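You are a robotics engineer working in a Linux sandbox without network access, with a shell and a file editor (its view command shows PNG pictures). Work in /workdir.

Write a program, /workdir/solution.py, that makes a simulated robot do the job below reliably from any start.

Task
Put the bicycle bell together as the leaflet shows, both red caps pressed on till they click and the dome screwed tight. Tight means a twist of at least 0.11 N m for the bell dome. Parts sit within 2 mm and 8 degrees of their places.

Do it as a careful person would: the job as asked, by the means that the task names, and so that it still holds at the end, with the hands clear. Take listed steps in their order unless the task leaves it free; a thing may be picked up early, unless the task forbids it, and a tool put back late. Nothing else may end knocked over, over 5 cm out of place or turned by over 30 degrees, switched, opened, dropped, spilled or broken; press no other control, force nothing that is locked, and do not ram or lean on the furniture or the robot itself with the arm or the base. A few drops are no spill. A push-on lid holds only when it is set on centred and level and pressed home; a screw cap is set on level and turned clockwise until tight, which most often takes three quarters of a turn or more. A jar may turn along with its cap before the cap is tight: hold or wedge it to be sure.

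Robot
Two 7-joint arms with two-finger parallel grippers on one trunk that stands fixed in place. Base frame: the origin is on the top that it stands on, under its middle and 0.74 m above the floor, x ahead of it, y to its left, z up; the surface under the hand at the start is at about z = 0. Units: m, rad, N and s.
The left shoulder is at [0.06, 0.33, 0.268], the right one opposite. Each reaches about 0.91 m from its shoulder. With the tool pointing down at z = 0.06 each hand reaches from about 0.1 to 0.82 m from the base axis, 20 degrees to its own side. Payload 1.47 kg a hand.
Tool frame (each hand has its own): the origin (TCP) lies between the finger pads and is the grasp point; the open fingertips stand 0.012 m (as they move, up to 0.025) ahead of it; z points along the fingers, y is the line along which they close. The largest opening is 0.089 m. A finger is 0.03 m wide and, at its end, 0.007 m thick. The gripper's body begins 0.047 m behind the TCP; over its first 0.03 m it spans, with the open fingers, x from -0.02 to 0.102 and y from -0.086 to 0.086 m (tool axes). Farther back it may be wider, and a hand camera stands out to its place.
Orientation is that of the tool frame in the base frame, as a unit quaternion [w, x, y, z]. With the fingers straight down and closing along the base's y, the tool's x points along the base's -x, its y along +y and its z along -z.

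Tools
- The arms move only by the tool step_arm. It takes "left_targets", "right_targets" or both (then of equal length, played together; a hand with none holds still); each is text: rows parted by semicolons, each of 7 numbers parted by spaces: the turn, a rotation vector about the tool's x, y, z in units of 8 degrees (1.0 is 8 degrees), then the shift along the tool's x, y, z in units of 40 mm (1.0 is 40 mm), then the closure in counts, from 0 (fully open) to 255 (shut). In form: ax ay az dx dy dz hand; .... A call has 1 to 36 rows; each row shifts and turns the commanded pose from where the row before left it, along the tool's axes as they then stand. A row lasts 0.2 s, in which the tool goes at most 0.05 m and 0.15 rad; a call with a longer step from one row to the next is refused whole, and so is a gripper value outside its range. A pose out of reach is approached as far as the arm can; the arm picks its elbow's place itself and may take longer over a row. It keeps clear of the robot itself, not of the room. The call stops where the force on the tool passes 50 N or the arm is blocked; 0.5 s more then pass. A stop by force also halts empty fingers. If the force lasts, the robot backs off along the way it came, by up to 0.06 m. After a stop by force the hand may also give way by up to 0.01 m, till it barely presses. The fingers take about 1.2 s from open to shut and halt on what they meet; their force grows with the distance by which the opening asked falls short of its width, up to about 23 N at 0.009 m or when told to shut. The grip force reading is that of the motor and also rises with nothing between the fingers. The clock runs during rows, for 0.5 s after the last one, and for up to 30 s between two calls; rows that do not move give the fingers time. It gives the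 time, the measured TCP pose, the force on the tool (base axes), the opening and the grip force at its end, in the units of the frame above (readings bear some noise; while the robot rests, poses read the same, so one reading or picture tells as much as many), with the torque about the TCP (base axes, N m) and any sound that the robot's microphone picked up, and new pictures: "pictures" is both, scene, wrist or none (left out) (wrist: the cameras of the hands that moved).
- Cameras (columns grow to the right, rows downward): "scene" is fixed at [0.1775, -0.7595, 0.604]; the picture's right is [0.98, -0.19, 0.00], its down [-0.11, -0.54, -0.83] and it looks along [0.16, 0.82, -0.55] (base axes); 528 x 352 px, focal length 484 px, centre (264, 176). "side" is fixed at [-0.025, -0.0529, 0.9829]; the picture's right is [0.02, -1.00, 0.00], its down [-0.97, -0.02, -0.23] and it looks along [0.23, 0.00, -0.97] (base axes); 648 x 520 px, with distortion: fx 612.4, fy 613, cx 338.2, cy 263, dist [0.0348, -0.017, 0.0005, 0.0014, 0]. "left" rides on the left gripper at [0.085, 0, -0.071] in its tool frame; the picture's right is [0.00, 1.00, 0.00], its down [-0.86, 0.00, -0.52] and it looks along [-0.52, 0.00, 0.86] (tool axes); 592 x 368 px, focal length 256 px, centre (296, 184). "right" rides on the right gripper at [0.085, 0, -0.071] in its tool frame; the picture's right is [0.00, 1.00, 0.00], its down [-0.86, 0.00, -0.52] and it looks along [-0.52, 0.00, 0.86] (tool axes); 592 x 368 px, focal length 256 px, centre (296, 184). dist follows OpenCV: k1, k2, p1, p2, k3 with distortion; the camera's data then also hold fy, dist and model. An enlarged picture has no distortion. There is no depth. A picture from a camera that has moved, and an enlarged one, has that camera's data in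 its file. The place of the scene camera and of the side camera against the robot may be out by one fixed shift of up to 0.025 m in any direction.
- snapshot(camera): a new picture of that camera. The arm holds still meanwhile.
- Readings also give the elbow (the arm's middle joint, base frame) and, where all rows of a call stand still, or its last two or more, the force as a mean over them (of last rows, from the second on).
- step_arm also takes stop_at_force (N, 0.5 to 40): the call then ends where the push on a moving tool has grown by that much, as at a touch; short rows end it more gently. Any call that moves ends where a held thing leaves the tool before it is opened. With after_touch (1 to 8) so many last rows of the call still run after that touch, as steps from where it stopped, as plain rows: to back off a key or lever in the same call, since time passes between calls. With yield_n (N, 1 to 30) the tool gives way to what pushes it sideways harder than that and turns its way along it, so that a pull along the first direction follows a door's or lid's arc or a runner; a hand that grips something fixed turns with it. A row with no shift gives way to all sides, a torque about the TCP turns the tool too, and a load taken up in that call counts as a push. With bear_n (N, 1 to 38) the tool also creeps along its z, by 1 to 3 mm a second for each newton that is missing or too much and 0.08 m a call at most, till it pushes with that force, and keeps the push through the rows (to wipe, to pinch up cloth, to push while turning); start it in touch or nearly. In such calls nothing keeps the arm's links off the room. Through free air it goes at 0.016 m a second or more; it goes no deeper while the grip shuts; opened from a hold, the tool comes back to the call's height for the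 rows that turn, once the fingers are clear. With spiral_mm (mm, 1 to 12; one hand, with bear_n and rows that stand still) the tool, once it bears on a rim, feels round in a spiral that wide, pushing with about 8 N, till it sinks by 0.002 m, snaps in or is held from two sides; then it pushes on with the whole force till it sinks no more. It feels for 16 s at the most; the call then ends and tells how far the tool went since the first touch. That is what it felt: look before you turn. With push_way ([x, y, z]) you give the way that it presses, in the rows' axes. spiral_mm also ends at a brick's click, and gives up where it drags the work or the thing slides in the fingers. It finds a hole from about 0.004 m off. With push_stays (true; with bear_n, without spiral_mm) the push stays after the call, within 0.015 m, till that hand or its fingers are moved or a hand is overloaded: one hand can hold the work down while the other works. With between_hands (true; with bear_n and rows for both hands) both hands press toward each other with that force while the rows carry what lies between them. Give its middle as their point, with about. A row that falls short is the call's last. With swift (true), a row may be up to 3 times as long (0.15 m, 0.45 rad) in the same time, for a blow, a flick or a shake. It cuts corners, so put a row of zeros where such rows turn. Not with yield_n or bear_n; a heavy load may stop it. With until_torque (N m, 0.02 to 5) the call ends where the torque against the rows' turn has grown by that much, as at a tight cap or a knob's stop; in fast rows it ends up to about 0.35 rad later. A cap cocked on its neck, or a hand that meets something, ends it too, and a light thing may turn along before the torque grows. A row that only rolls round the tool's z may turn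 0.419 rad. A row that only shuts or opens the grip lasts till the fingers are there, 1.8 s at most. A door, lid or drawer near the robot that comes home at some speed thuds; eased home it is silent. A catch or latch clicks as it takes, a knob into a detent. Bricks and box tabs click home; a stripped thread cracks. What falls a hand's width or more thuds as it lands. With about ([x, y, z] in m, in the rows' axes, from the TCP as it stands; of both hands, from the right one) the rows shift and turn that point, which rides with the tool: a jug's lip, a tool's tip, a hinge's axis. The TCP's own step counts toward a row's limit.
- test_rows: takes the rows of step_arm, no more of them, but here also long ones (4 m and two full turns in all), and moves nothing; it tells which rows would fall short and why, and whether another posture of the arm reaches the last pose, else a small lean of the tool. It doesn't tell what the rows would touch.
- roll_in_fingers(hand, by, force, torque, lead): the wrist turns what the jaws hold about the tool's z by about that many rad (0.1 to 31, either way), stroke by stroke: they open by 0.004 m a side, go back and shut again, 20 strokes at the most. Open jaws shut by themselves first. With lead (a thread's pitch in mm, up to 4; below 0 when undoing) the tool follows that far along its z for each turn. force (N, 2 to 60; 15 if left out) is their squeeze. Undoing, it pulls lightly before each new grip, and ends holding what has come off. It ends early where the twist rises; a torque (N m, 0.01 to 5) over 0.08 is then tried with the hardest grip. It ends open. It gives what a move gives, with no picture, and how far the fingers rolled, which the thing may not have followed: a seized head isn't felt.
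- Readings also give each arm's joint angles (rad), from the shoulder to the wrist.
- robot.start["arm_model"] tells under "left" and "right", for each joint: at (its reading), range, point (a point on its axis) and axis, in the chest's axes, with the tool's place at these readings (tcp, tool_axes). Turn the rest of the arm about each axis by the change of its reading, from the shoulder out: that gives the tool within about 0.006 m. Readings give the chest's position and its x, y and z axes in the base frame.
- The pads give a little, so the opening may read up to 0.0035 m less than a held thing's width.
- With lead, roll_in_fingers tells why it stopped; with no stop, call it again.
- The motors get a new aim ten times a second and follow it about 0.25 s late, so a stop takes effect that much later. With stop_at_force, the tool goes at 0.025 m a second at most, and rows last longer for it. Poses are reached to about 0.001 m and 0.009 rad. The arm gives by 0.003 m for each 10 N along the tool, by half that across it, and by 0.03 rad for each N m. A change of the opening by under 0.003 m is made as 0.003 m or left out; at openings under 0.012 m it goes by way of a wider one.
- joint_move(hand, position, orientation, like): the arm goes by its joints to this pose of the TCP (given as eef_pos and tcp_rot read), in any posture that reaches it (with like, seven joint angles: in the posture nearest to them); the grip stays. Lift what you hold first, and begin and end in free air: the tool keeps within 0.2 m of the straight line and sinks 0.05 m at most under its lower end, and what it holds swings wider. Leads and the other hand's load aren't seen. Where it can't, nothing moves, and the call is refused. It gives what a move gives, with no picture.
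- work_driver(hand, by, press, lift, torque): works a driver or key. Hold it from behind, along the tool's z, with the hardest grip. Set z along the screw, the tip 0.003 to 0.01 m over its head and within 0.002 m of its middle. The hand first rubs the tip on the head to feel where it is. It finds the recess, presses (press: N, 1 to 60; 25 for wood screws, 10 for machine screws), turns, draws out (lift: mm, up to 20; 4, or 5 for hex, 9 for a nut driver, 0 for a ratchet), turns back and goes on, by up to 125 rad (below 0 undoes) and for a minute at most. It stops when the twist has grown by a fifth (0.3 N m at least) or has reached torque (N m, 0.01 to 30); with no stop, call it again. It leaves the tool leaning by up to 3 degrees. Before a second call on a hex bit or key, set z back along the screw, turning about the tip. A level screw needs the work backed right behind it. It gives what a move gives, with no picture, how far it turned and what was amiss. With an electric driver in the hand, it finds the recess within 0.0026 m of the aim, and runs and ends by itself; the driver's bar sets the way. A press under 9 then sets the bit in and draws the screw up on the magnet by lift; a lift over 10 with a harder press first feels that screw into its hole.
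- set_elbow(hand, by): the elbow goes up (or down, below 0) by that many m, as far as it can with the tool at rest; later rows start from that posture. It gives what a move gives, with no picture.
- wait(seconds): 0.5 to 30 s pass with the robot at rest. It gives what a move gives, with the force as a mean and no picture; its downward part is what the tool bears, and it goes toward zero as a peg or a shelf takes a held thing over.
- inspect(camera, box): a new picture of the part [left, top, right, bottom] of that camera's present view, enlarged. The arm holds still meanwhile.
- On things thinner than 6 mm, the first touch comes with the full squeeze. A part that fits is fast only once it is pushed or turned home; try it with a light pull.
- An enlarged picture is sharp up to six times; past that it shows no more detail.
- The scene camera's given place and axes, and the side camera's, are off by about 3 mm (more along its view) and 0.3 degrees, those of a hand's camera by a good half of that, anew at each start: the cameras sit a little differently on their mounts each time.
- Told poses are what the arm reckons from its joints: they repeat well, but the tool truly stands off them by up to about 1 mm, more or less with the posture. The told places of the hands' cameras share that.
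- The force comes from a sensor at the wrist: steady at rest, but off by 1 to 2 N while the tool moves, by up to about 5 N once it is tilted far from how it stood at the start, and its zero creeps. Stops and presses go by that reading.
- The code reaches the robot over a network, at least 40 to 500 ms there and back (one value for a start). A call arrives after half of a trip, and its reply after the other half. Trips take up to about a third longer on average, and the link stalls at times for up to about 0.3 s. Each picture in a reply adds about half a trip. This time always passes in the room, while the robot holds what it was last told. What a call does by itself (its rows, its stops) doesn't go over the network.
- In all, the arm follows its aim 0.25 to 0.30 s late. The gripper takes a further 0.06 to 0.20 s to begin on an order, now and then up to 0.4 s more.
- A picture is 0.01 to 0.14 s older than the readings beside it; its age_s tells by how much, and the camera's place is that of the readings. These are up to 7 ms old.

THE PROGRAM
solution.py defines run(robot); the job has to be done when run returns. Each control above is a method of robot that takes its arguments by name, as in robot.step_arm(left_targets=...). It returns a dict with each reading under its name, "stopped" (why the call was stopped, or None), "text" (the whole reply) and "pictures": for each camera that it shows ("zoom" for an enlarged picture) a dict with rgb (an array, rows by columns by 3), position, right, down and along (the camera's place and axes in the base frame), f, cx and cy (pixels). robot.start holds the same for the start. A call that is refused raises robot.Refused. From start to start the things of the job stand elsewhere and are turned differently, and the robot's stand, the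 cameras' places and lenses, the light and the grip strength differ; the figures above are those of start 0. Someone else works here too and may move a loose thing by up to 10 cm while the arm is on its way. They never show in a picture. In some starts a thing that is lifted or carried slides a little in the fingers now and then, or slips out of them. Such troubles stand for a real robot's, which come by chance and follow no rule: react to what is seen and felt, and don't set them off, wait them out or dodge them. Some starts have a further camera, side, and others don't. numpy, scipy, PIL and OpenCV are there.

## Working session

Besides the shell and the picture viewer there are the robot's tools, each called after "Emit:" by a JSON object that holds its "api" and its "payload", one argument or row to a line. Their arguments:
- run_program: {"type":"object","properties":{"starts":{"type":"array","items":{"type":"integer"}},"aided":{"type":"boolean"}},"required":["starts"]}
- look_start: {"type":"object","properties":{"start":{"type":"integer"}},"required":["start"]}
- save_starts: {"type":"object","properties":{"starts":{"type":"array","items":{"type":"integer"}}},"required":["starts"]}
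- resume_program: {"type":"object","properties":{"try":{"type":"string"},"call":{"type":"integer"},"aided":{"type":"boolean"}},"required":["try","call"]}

Start 0 reads:
time_s: 0.0
left_eef_pos: [0.3861, 0.0671, 0.3362]
left_tcp_rot: [0.001, 0.0, 1.0, 0.0]
left_force: [0.0, 0.0, 0.0]
left_torque: [0.0, 0.0, 0.0]
left_grip_width: 0.0889
left_gripper_force: 0.0
left_joint angles: [0.698, -0.204, -0.017, 1.948, -0.003, 1.396, -2.459]
left_elbow: [0.054, 0.3361, 0.566]
right_eef_pos: [0.3525, -0.3, 0.3222]
right_tcp_rot: [0.0, -0.001, 1.0, -0.002]
right_force: [0.0, 0.0, 0.0]
right_torque: [0.0, 0.0, 0.0]
right_grip_width: 0.0889
right_gripper_force: 0.0
right_joint angles: [1.192, -0.929, -0.672, 2.292, -0.525, 1.646, -2.438]
right_elbow: [0.0129, -0.537, 0.4759]
chest position: [0.0, -0.0, 0.2682]
chest axes: [[1.0, 0.0004, 0.0], [-0.0004, 1.0, 0.0], [0.0, 0.0, 1.0]]
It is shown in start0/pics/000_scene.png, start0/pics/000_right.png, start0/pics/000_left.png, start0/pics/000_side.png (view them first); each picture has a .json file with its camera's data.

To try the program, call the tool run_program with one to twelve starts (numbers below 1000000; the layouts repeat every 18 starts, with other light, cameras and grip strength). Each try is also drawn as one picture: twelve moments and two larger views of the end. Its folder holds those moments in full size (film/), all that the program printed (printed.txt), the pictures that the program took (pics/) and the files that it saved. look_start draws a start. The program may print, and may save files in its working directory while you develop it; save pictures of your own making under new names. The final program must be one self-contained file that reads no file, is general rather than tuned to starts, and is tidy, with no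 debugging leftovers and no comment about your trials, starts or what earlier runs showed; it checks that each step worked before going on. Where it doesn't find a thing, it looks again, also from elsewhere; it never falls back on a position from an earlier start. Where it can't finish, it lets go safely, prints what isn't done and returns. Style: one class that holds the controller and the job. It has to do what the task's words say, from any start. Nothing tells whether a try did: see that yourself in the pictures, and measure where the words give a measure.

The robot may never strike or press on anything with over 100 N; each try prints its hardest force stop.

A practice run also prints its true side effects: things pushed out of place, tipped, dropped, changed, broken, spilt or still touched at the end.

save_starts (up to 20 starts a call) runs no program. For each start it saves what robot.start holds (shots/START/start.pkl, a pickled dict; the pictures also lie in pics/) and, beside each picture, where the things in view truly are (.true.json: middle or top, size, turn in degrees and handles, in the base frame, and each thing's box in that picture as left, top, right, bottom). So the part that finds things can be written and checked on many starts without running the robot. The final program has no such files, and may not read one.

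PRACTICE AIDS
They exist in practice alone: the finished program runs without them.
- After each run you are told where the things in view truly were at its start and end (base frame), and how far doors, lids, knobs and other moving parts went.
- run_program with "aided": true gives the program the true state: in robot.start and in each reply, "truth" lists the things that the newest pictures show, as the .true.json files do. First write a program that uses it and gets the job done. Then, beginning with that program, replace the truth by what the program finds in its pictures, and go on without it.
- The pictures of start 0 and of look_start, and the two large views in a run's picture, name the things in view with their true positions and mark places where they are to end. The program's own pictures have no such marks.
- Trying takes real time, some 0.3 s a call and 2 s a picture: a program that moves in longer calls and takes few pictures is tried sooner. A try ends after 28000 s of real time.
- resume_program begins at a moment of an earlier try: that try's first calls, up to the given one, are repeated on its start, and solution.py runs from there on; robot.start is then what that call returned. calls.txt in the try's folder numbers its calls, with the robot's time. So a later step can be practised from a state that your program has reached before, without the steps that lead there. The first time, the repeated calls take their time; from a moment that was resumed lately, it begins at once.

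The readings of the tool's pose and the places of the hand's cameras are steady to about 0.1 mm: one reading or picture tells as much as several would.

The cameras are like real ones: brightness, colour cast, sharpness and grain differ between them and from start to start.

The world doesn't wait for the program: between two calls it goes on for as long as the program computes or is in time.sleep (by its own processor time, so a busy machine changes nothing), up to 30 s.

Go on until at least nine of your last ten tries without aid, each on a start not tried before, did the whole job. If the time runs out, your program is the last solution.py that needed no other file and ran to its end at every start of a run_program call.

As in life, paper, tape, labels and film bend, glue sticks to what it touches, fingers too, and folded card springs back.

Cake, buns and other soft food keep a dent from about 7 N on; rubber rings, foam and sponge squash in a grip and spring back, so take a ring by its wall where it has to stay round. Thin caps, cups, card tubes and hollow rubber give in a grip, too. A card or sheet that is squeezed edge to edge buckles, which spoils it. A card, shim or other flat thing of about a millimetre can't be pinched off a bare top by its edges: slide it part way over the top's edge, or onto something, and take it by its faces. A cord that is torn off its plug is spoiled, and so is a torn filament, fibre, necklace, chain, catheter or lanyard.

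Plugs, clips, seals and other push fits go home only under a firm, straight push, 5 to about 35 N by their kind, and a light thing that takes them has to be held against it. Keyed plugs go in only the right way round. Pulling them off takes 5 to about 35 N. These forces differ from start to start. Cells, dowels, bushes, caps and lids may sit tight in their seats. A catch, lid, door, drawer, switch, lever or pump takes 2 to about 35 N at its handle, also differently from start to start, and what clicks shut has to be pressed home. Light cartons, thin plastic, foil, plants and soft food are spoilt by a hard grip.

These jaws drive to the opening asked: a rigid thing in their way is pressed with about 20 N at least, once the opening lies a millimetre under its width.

```bash
cd /workdir; ls -laR . | head -50; cat start0/pics/*.json; nproc; free -g; python3 --version
```

```text
.:
total 16
drwxr-xr-x  4 agent agent 4096 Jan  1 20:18 .
drwxr-xr-x 22 root  root  4096 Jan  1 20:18 ..
drwxr-xr-x  2 agent agent 4096 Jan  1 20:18 pics
drwxr-xr-x  3 agent agent 4096 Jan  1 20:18 start0

./pics:
total 8
drwxr-xr-x 2 agent agent 4096 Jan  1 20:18 .
drwxr-xr-x 4 agent agent 4096 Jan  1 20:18 ..

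./start0:
total 12
drwxr-xr-x 3 agent agent 4096 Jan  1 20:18 .
drwxr-xr-x 4 agent agent 4096 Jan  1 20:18 ..
drwxr-xr-x 2 agent agent 4096 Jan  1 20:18 pics

./start0/pics:
total 1372
drwxr-xr-x 2 agent agent   4096 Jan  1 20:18 .
drwxr-xr-x 3 agent agent   4096 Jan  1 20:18 ..
-rw-r--r-- 1 agent agent    196 Jan  1  1970 000_left.json
-rw-r--r-- 1 agent agent 289018 Jan  1  1970 000_left.png
-rw-r--r-- 1 agent agent    197 Jan  1  1970 000_right.json
-rw-r--r-- 1 agent agent 368116 Jan  1  1970 000_right.png
-rw-r--r-- 1 agent agent    197 Jan  1  1970 000_scene.json
-rw-r--r-- 1 agent agent 317372 Jan  1  1970 000_scene.png
-rw-r--r-- 1 agent agent    275 Jan  1  1970 000_side.json
-rw-r--r-- 1 agent agent 398909 Jan  1  1970 000_side.png
{"position": [0.3015, 0.0661, 0.4059], "right": [0.001, 1.0, -0.0006], "down": [0.8561, -0.0005, 0.5168], "along": [0.5168, -0.0011, -0.8561], "f": 256.3, "cx": 296.0, "cy": 184.0, "age_s": 0.046}{"position": [0.2673, -0.3007, 0.3929], "right": [0.0006, 1.0, -0.0029], "down": [0.8563, 0.0009, 0.5166], "along": [0.5165, -0.0028, -0.8563], "f": 256.3, "cx": 296.0, "cy": 184.0, "age_s": 0.041}{"position": [0.1775, -0.7595, 0.604], "right": [0.9813, -0.1924, 0.0], "down": [-0.106, -0.5409, -0.8344], "along": [0.1605, 0.8188, -0.5512], "f": 483.6, "cx": 264.0, "cy": 176.0, "age_s": 0.093}{"position": [-0.025, -0.0529, 0.9829], "right": [0.0193, -0.9998, 0.0], "down": [-0.9732, -0.0188, -0.2291], "along": [0.229, 0.0044, -0.9734], "f": 612.4, "cx": 338.2, "cy": 263.0, "fy": 613.0, "dist": [0.0348, -0.017, 0.0005, 0.0014, 0], "model": "radial", "age_s": 0.107}2
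               total        used        free      shared  buff/cache   available
Mem:               3           0           3           0           0           3
Swap:              0           0           0
Python 3.13.15
```

View /workdir/start0/pics/000_scene.png

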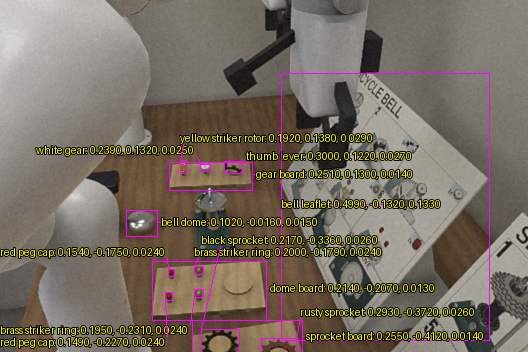

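View /workdir/start0/pics/000_right.png

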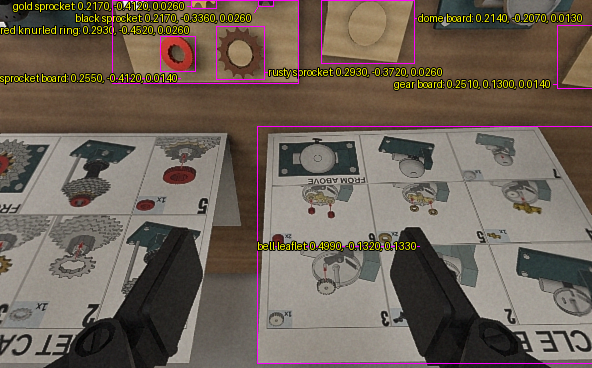

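View /workdir/start0/pics/000_left.png

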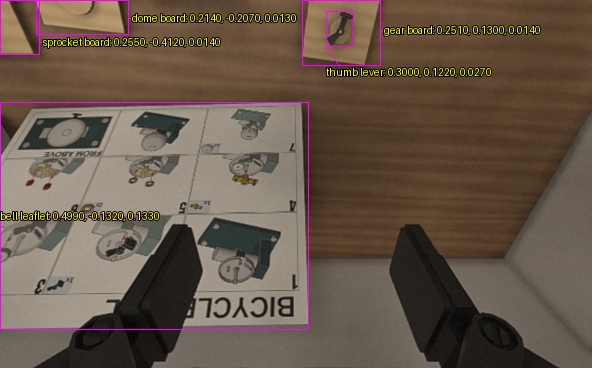

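View /workdir/start0/pics/000_side.png

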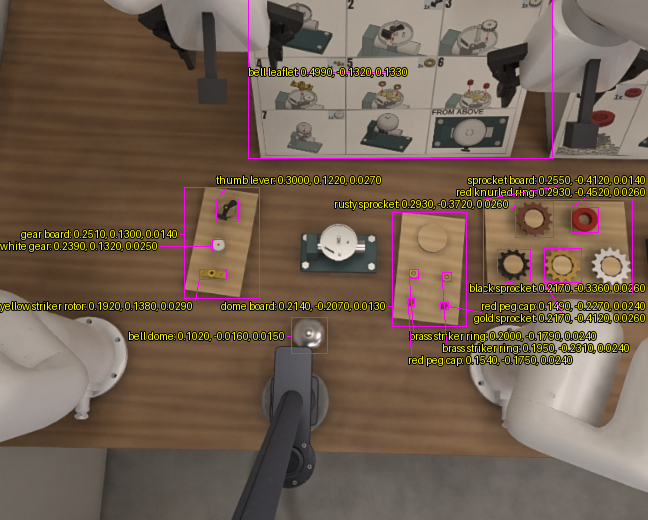

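Emit:
{"api": "save_starts", "payload": {
  "starts": [0,1,2,3,4,5,6,7,8,9,10,11,12,13,14,15,16,17]
}}

```text
shots/0: start.pkl, pics/000_scene.true.json, pics/000_right.true.json, pics/000_left.true.json, pics/000_side.true.json
shots/1: start.pkl, pics/000_scene.true.json, pics/000_right.true.json, pics/000_left.true.json, pics/000_side.true.json
shots/2: start.pkl, pics/000_scene.true.json, pics/000_right.true.json, pics/000_left.true.json, pics/000_side.true.json
shots/3: start.pkl, pics/000_scene.true.json, pics/000_right.true.json, pics/000_left.true.json, pics/000_side.true.json
shots/4: start.pkl, pics/000_scene.true.json, pics/000_right.true.json, pics/000_left.true.json, pics/000_side.true.json
shots/5: start.pkl, pics/000_scene.true.json, pics/000_right.true.json, pics/000_left.true.json, pics/000_side.true.json
shots/6: start.pkl, pics/000_scene.true.json, pics/000_right.true.json, pics/000_left.true.json, pics/000_side.true.json
shots/7: start.pkl, pics/000_scene.true.json, pics/000_right.true.json, pics/000_left.true.json, pics/000_side.true.json
shots/8: start.pkl, pics/000_scene.true.json, pics/000_right.true.json, pics/000_left.true.json, pics/000_side.true.json
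shots/9: start.pkl, pics/000_scene.true.json, pics/000_right.true.json, pics/000_left.true.json, pics/000_side.true.json
shots/10: start.pkl, pics/000_scene.true.json, pics/000_right.true.json, pics/000_left.true.json, pics/000_side.true.json
shots/11: start.pkl, pics/000_scene.true.json, pics/000_right.true.json, pics/000_left.true.json, pics/000_side.true.json
shots/12: start.pkl, pics/000_scene.true.json, pics/000_right.true.json, pics/000_left.true.json, pics/000_side.true.json
shots/13: start.pkl, pics/000_scene.true.json, pics/000_right.true.json, pics/000_left.true.json, pics/000_side.true.json
shots/14: start.pkl, pics/000_scene.true.json, pics/000_right.true.json, pics/000_left.true.json, pics/000_side.true.json
shots/15: start.pkl, pics/000_scene.true.json, pics/000_right.true.json, pics/000_left.true.json, pics/000_side.true.json
shots/16: start.pkl, pics/000_scene.true.json, pics/000_right.true.json, pics/000_left.true.json, pics/000_side.true.json
shots/17: start.pkl, pics/000_scene.true.json, pics/000_right.true.json, pics/000_left.true.json, pics/000_side.true.json
```

```bash
cd /workdir; ls shots/0 shots/0/pics; cat shots/0/pics/000_side.true.json; echo; python3 -c "
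import pickle
s=pickle.load(open('shots/0/start.pkl','rb'))
for k,v in s.items():
    if k=='pictures':
        for c,p in v.items(): print(c,{a:(b if a!='rgb' else b.shape) for a,b in p.items()})
    else: print(k,':',v)
"
```

```text
shots/0:
pics
start.pkl

shots/0/pics:
000_left.json
000_left.png
000_left.true.json
000_right.json
000_right.png
000_right.true.json
000_scene.json
000_scene.png
000_scene.true.json
000_side.json
000_side.png
000_side.true.json
{"time_s": 0.0, "things": [{"name": "thumb lever", "centre": [0.3, 0.122, 0.027], "size": [0.027, 0.038, 0.014], "yaw": -97.0, "tilt": 0, "foot_top_z": [0.02, 0.034], "box": [216, 199, 238, 221]}, {"name": "white gear", "centre": [0.239, 0.132, 0.025], "size": [0.018, 0.018, 0.009], "yaw": -97.0, "tilt": 0, "foot_top_z": [0.02, 0.029], "box": [212, 239, 225, 251]}, {"name": "yellow striker rotor", "centre": [0.192, 0.138, 0.029], "size": [0.041, 0.012, 0.018], "yaw": -97.0, "tilt": 0, "foot_top_z": [0.02, 0.038], "box": [199, 269, 226, 279]}, {"name": "brass striker ring", "centre": [0.2, -0.179, 0.024], "size": [0.014, 0.013, 0.003], "yaw": -95.0, "tilt": 0, "foot_top_z": [0.022, 0.025], "box": [409, 269, 418, 278]}, {"name": "brass striker ring", "centre": [0.195, -0.231, 0.024], "size": [0.014, 0.013, 0.003], "yaw": -95.0, "tilt": 0, "foot_top_z": [0.022, 0.025], "box": [442, 272, 451, 281]}, {"name": "red peg cap", "centre": [0.154, -0.175, 0.024], "size": [0.01, 0.01, 0.007], "yaw": -95.0, "tilt": 0, "foot_top_z": [0.02, 0.027], "box": [408, 298, 414, 306]}, {"name": "red peg cap", "centre": [0.149, -0.227, 0.024], "size": [0.01, 0.01, 0.007], "yaw": -95.0, "tilt": 0, "foot_top_z": [0.02, 0.027], "box": [440, 302, 448, 309]}, {"name": "bell dome", "centre": [0.102, -0.016, 0.015], "size": [0.058, 0.058, 0.03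], "yaw": 172.0, "tilt": 0, "foot_top_z": [0.0, 0.03], "box": [291, 317, 327, 353]}, {"name": "rusty sprocket", "centre": [0.293, -0.372, 0.026], "size": [0.06, 0.059, 0.005], "yaw": -90.0, "tilt": 0, "foot_top_z": [0.024, 0.029], "box": [515, 201, 553, 237]}, {"name": "bell leaflet", "centre": [0.499, -0.132, 0.133], "size": [0.42, 0.193, 0.265], "yaw": -88.0, "tilt": 0, "foot_top_z": [0.0, 0.265], "box": [248, -11, 552, 158]}, {"name": "black sprocket", "centre": [0.217, -0.336, 0.026], "size": [0.052, 0.051, 0.005], "yaw": -90.0, "tilt": 0, "foot_top_z": [0.024, 0.029], "box": [497, 249, 530, 281]}, {"name": "red knurled ring", "centre": [0.293, -0.452, 0.026], "size": [0.04, 0.039, 0.012], "yaw": -90.0, "tilt": 0, "foot_top_z": [0.02, 0.033], "box": [571, 207, 598, 232]}, {"name": "gold sprocket", "centre": [0.217, -0.412, 0.026], "size": [0.056, 0.055, 0.005], "yaw": -90.0, "tilt": 0, "foot_top_z": [0.024, 0.029], "box": [544, 248, 581, 282]}, {"name": "sprocket board", "centre": [0.255, -0.412, 0.014], "size": [0.228, 0.152, 0.028], "yaw": -90.0, "tilt": 0, "foot_top_z": [0.0, 0.028], "box": [483, 199, 632, 293]}, {"name": "dome board", "centre": [0.214, -0.207, 0.013], "size": [0.104, 0.176, 0.025], "yaw": -95.0, "tilt": 0, "foot_top_z": [0.0, 0.025], "box": [392, 212, 466, 326]}, {"name": "gear board", "centre": [0.251, 0.13, 0.014], "size": [0.09, 0.176, 0.027], "yaw": -97.0, "tilt": 0, "foot_top_z": [0.0, 0.027], "box": [184, 187, 259, 298]}]}
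stopped : None
text : time_s: 0.0
left_eef_pos: [0.3861, 0.0671, 0.3362]
left_tcp_rot: [0.001, 0.0, 1.0, 0.0]
left_force: [0.0, 0.0, 0.0]
left_torque: [0.0, 0.0, 0.0]
left_grip_width: 0.0889
left_gripper_force: 0.0
left_joint angles: [0.698, -0.204, -0.017, 1.948, -0.003, 1.396, -2.459]
left_elbow: [0.054, 0.3361, 0.566]
right_eef_pos: [0.3525, -0.3, 0.3222]
right_tcp_rot: [0.0, -0.001, 1.0, -0.002]
right_force: [0.0, 0.0, 0.0]
right_torque: [0.0, 0.0, 0.0]
right_grip_width: 0.0889
right_gripper_force: 0.0
right_joint angles: [1.192, -0.929, -0.672, 2.292, -0.525, 1.646, -2.438]
right_elbow: [0.0129, -0.537, 0.4759]
chest position: [0.0, -0.0, 0.2682]
chest axes: [[1.0, 0.0004, 0.0], [-0.0004, 1.0, 0.0], [0.0, 0.0, 1.0]]
time_s : 0.0
left_eef_pos : [0.3861, 0.0671, 0.3362]
left_tcp_rot : [0.001, 0.0, 1.0, 0.0]
left_force : [0.0, 0.0, 0.0]
left_torque : [0.0, 0.0, 0.0]
left_grip_width : 0.0889
left_gripper_force : 0.0
left_joint angles : [0.698, -0.204, -0.017, 1.948, -0.003, 1.396, -2.459]
left_elbow : [0.054, 0.3361, 0.566]
right_eef_pos : [0.3525, -0.3, 0.3222]
right_tcp_rot : [0.0, -0.001, 1.0, -0.002]
right_force : [0.0, 0.0, 0.0]
right_torque : [0.0, 0.0, 0.0]
right_grip_width : 0.0889
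right_gripper_force : 0.0
right_joint angles : [1.192, -0.929, -0.672, 2.292, -0.525, 1.646, -2.438]
right_elbow : [0.0129, -0.537, 0.4759]
chest position : [0.0, -0.0, 0.2682]
chest axes : [[1.0, 0.0004, 0.0], [-0.0004, 1.0, 0.0], [0.0, 0.0, 1.0]]
scene {'position': array([ 0.1775, -0.7595,  0.604 ]), 'right': array([ 0.9813, -0.1924,  0.    ]), 'down': array([-0.106 , -0.5409, -0.8344]), 'along': array([ 0.1605,  0.8188, -0.5512]), 'f': 483.6, 'cx': 264.0, 'cy': 176.0, 'age_s': 0.093, 'rgb': (352, 528, 3)}
right {'position': array([ 0.2673, -0.3007,  0.3929]), 'right': array([ 6.0e-04,  1.0e+00, -2.9e-03]), 'down': array([0.8563, 0.0009, 0.5166]), 'along': array([ 0.5165, -0.0028, -0.8563]), 'f': 256.3, 'cx': 296.0, 'cy': 184.0, 'age_s': 0.041, 'rgb': (368, 592, 3)}
left {'position': array([0.3015, 0.0661, 0.4059]), 'right': array([ 1.e-03,  1.e+00, -6.e-04]), 'down': array([ 8.561e-01, -5.000e-04,  5.168e-01]), 'along': array([ 0.5168, -0.0011, -0.8561]), 'f': 256.3, 'cx': 296.0, 'cy': 184.0, 'age_s': 0.046, 'rgb': (368, 592, 3)}
side {'position': array([-0.025 , -0.0529,  0.9829]), 'right': array([ 0.0193, -0.9998,  0.    ]), 'down': array([-0.9732, -0.0188, -0.2291]), 'along': array([ 0.229 ,  0.0044, -0.9734]), 'f': 612.4, 'cx': 338.2, 'cy': 263.0, 'fy': 613.0, 'dist': array([ 0.0348, -0.017 ,  0.0005,  0.0014,  0.    ]), 'model': 'radial', 'age_s': 0.107, 'rgb': (520, 648, 3)}
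arm_model : {'left': {'at': [0.69778, -0.2042, -0.01676, 1.94814, -0.00367, 1.39661, -2.45917], 'range': [[-3.05433, 3.05433], [-2.02458, 2.05949], [-3.05433, 3.05433], [-0.05236, 3.15905], [-3.05433, 3.05433], [-1.65806, 3.10669], [-3.05433, 3.05433]], 'point': [[0.06, 0.33, 0.0], [0.06, 0.33, 0.0], [0.0145, 0.3682, 0.287], [0.0544, 0.3358, 0.2976], [0.3269, 0.115, 0.3149], [0.3269, 0.115, 0.3149], [0.386, 0.067, 0.218]], 'axis': [[0.0, 0.0, -1.0], [0.6426, 0.7662, 0.0], [0.1553, -0.1303, -0.9792], [0.6298, 0.7767, -0.0034], [-0.7647, 0.6209, 0.1723], [0.6303, 0.7763, 0.0002], [-0.0009, 0.0005, 1.0]], 'slides': [False, False, False, False, False, False, False], 'tcp': [0.3861, 0.0669, 0.0682], 'tool_axes': [[-1.0, -0.0003, -0.0009], [-0.0003, 1.0, -0.0005], [0.0009, -0.0005, -1.0]]}, 'right': {'at': [1.19258, -0.92834, -0.67195, 2.29232, -0.52587, 1.64672, -2.43788], 'range': [[-3.05433, 3.05433], [-2.02458, 2.05949], [-3.05433, 3.05433], [-0.05236, 3.15905], [-3.05433, 3.05433], [-1.65806, 3.10669], [-3.05433, 3.05433]], 'point': [[0.06, -0.33, 0.0], [0.06, -0.33, 0.0], [-0.0266, -0.548, 0.1756], [0.0128, -0.5372, 0.2085], [0.2943, -0.3487, 0.301], [0.2943, -0.3487, 0.301], [0.3523, -0.2997, 0.2039]], 'axis': [[0.0, 0.0, 1.0], [-0.9293, 0.3693, 0.0], [-0.2956, -0.744, 0.5992], [-0.5896, 0.6356, 0.4984], [0.7596, 0.6461, 0.0746], [-0.6477, 0.7619, -0.0026], [0.0008, -0.0027, -1.0]], 'slides': [False, False, False, False, False, False, False], 'tcp': [0.3524, -0.3001, 0.0541], 'tool_axes': [[-1.0, -0.0008, -0.0008], [-0.0008, 1.0, -0.0027], [0.0008, -0.0027, -1.0]]}}
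```

```bash
cd /workdir; mkdir -p v; python3 -c "
import pickle,numpy as np,cv2
ims=[]
for i in range(18):
    s=pickle.load(open(f'shots/{i}/start.pkl','rb'))
    p=s['pictures']
    print(i,list(p),p['side']['position'] if 'side' in p else None,p['scene']['position'],s['left_eef_pos'],s['right_eef_pos'],s['chest position'] if 'chest position' in s else '')
    im=cv2.resize(p['side']['rgb'],(648,520)).copy()
    cv2.putText(im,str(i),(10,30),0,1,(255,0,0),2)
    ims.append(im)
for k in range(3):
    a=np.vstack([np.hstack(ims[k*6+j*3:k*6+j*3+3]) for j in range(2)])
    cv2.imwrite(f'v/side{k}.png',a[...,::-1])
"
```

```text
0 ['scene', 'right', 'left', 'side'] [-0.025  -0.0529  0.9829] [ 0.1775 -0.7595  0.604 ] [0.3861, 0.0671, 0.3362] [0.3525, -0.3, 0.3222] [0.0, -0.0, 0.2682]
1 ['scene', 'right', 'left', 'side'] [-0.0374 -0.228   0.9614] [ 0.2061 -0.706   0.6421] [0.3821, 0.0858, 0.3305] [0.3216, -0.2232, 0.3629] [0.0001, -0.0001, 0.268]
2 ['scene', 'right', 'left', 'side'] [-0.4195  0.339   0.5289] [ 0.1893 -0.7921  0.5846] [0.3903, 0.0318, 0.3336] [0.3402, -0.3135, 0.3808] [0.0001, -0.0001, 0.268]
3 ['scene', 'right', 'left', 'side'] [ 0.3495 -0.7814  0.3776] [-0.0967  0.0008  0.7578] [0.319, 0.0287, 0.3695] [0.3225, -0.2222, 0.3845] [-0.0001, -0.0001, 0.268]
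4 ['scene', 'right', 'left', 'side'] [ 0.4037 -0.9259  0.3369] [-0.0784 -0.0089  0.7726] [0.4633, 0.0078, 0.2824] [0.4738, -0.4016, 0.3018] [0.0001, -0.0, 0.268]
5 ['scene', 'right', 'left', 'side'] [0.0034 0.1392 0.9705] [ 0.1349 -0.8621  0.4596] [0.3899, 0.0364, 0.3152] [0.3691, -0.2794, 0.3036] [-0.0001, -0.0, 0.2679]
6 ['scene', 'right', 'left', 'side'] [ 0.4713 -1.4246  0.7707] [ 0.1281 -0.67    0.6716] [0.333, 0.2055, 0.3709] [0.3723, -0.12, 0.3073] [0.0002, 0.0001, 0.2679]
7 ['scene', 'right', 'left', 'side'] [-0.2257 -0.0243  1.3264] [ 0.3592 -0.9438  0.44  ] [0.4619, 0.0277, 0.2921] [0.4747, -0.4482, 0.333] [0.0001, 0.0, 0.268]
8 ['scene', 'right', 'left', 'side'] [ 0.0788 -0.2481  0.9486] [ 0.563  -0.7327  0.3456] [0.4619, 0.0274, 0.3741] [0.3928, -0.2442, 0.3229] [0.0, 0.0002, 0.2679]
9 ['scene', 'right', 'left', 'side'] [-0.0058  0.0181  0.9446] [ 0.5247 -0.5043  0.6314] [0.4095, 0.2168, 0.3425] [0.4594, -0.0557, 0.3586] [-0.0, -0.0001, 0.268]
10 ['scene', 'right', 'left', 'side'] [ 0.2052 -0.432   0.3254] [-0.0563  0.8127  0.8125] [0.3769, 0.4161, 0.3575] [0.3841, 0.0768, 0.3403] [0.0001, -0.0001, 0.2678]
11 ['scene', 'right', 'left', 'side'] [ 0.0359 -0.017   1.0125] [ 0.2495 -0.701   0.6833] [0.3808, 0.0915, 0.3838] [0.3889, -0.2511, 0.2964] [-0.0001, -0.0, 0.268]
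12 ['scene', 'right', 'left', 'side'] [ 0.0477 -0.1837  0.9827] [ 0.3253 -0.7264  0.6404] [0.4625, 0.0131, 0.3709] [0.3522, -0.2998, 0.3316] [-0.0001, -0.0001, 0.268]
13 ['scene', 'right', 'left', 'side'] [ 0.432  -0.4314  0.4387] [-0.12    0.0852  0.7863] [0.0683, 0.7304, 0.3575] [0.4617, 0.0243, 0.2831] [-0.0002, -0.0001, 0.268]
14 ['scene', 'right', 'left', 'side'] [ 0.2161 -0.4086  0.505 ] [-0.0922  0.0577  0.7802] [0.0685, 0.7299, 0.3708] [0.3894, 0.0406, 0.3293] [-0.0001, -0.0001, 0.2679]
15 ['scene', 'right', 'left', 'side'] [-0.0699 -0.0109  0.9358] [ 0.3116 -0.4682  0.797 ] [0.3503, 0.1744, 0.3867] [0.372, -0.121, 0.3774] [-0.0001, -0.0002, 0.2682]
16 ['scene', 'right', 'left', 'side'] [0.0336 0.0191 0.9922] [ 0.552  -0.5315  0.6947] [0.3792, 0.0978, 0.349] [0.3332, -0.2052, 0.3566] [0.0, -0.0001, 0.268]
17 ['scene', 'right', 'left', 'side'] [-0.0021  0.0662  0.9532] [ 0.1895 -0.6317  0.6181] [0.4118, 0.2123, 0.2989] [0.3762, -0.1087, 0.326] [-0.0, -0.0001, 0.268]
```

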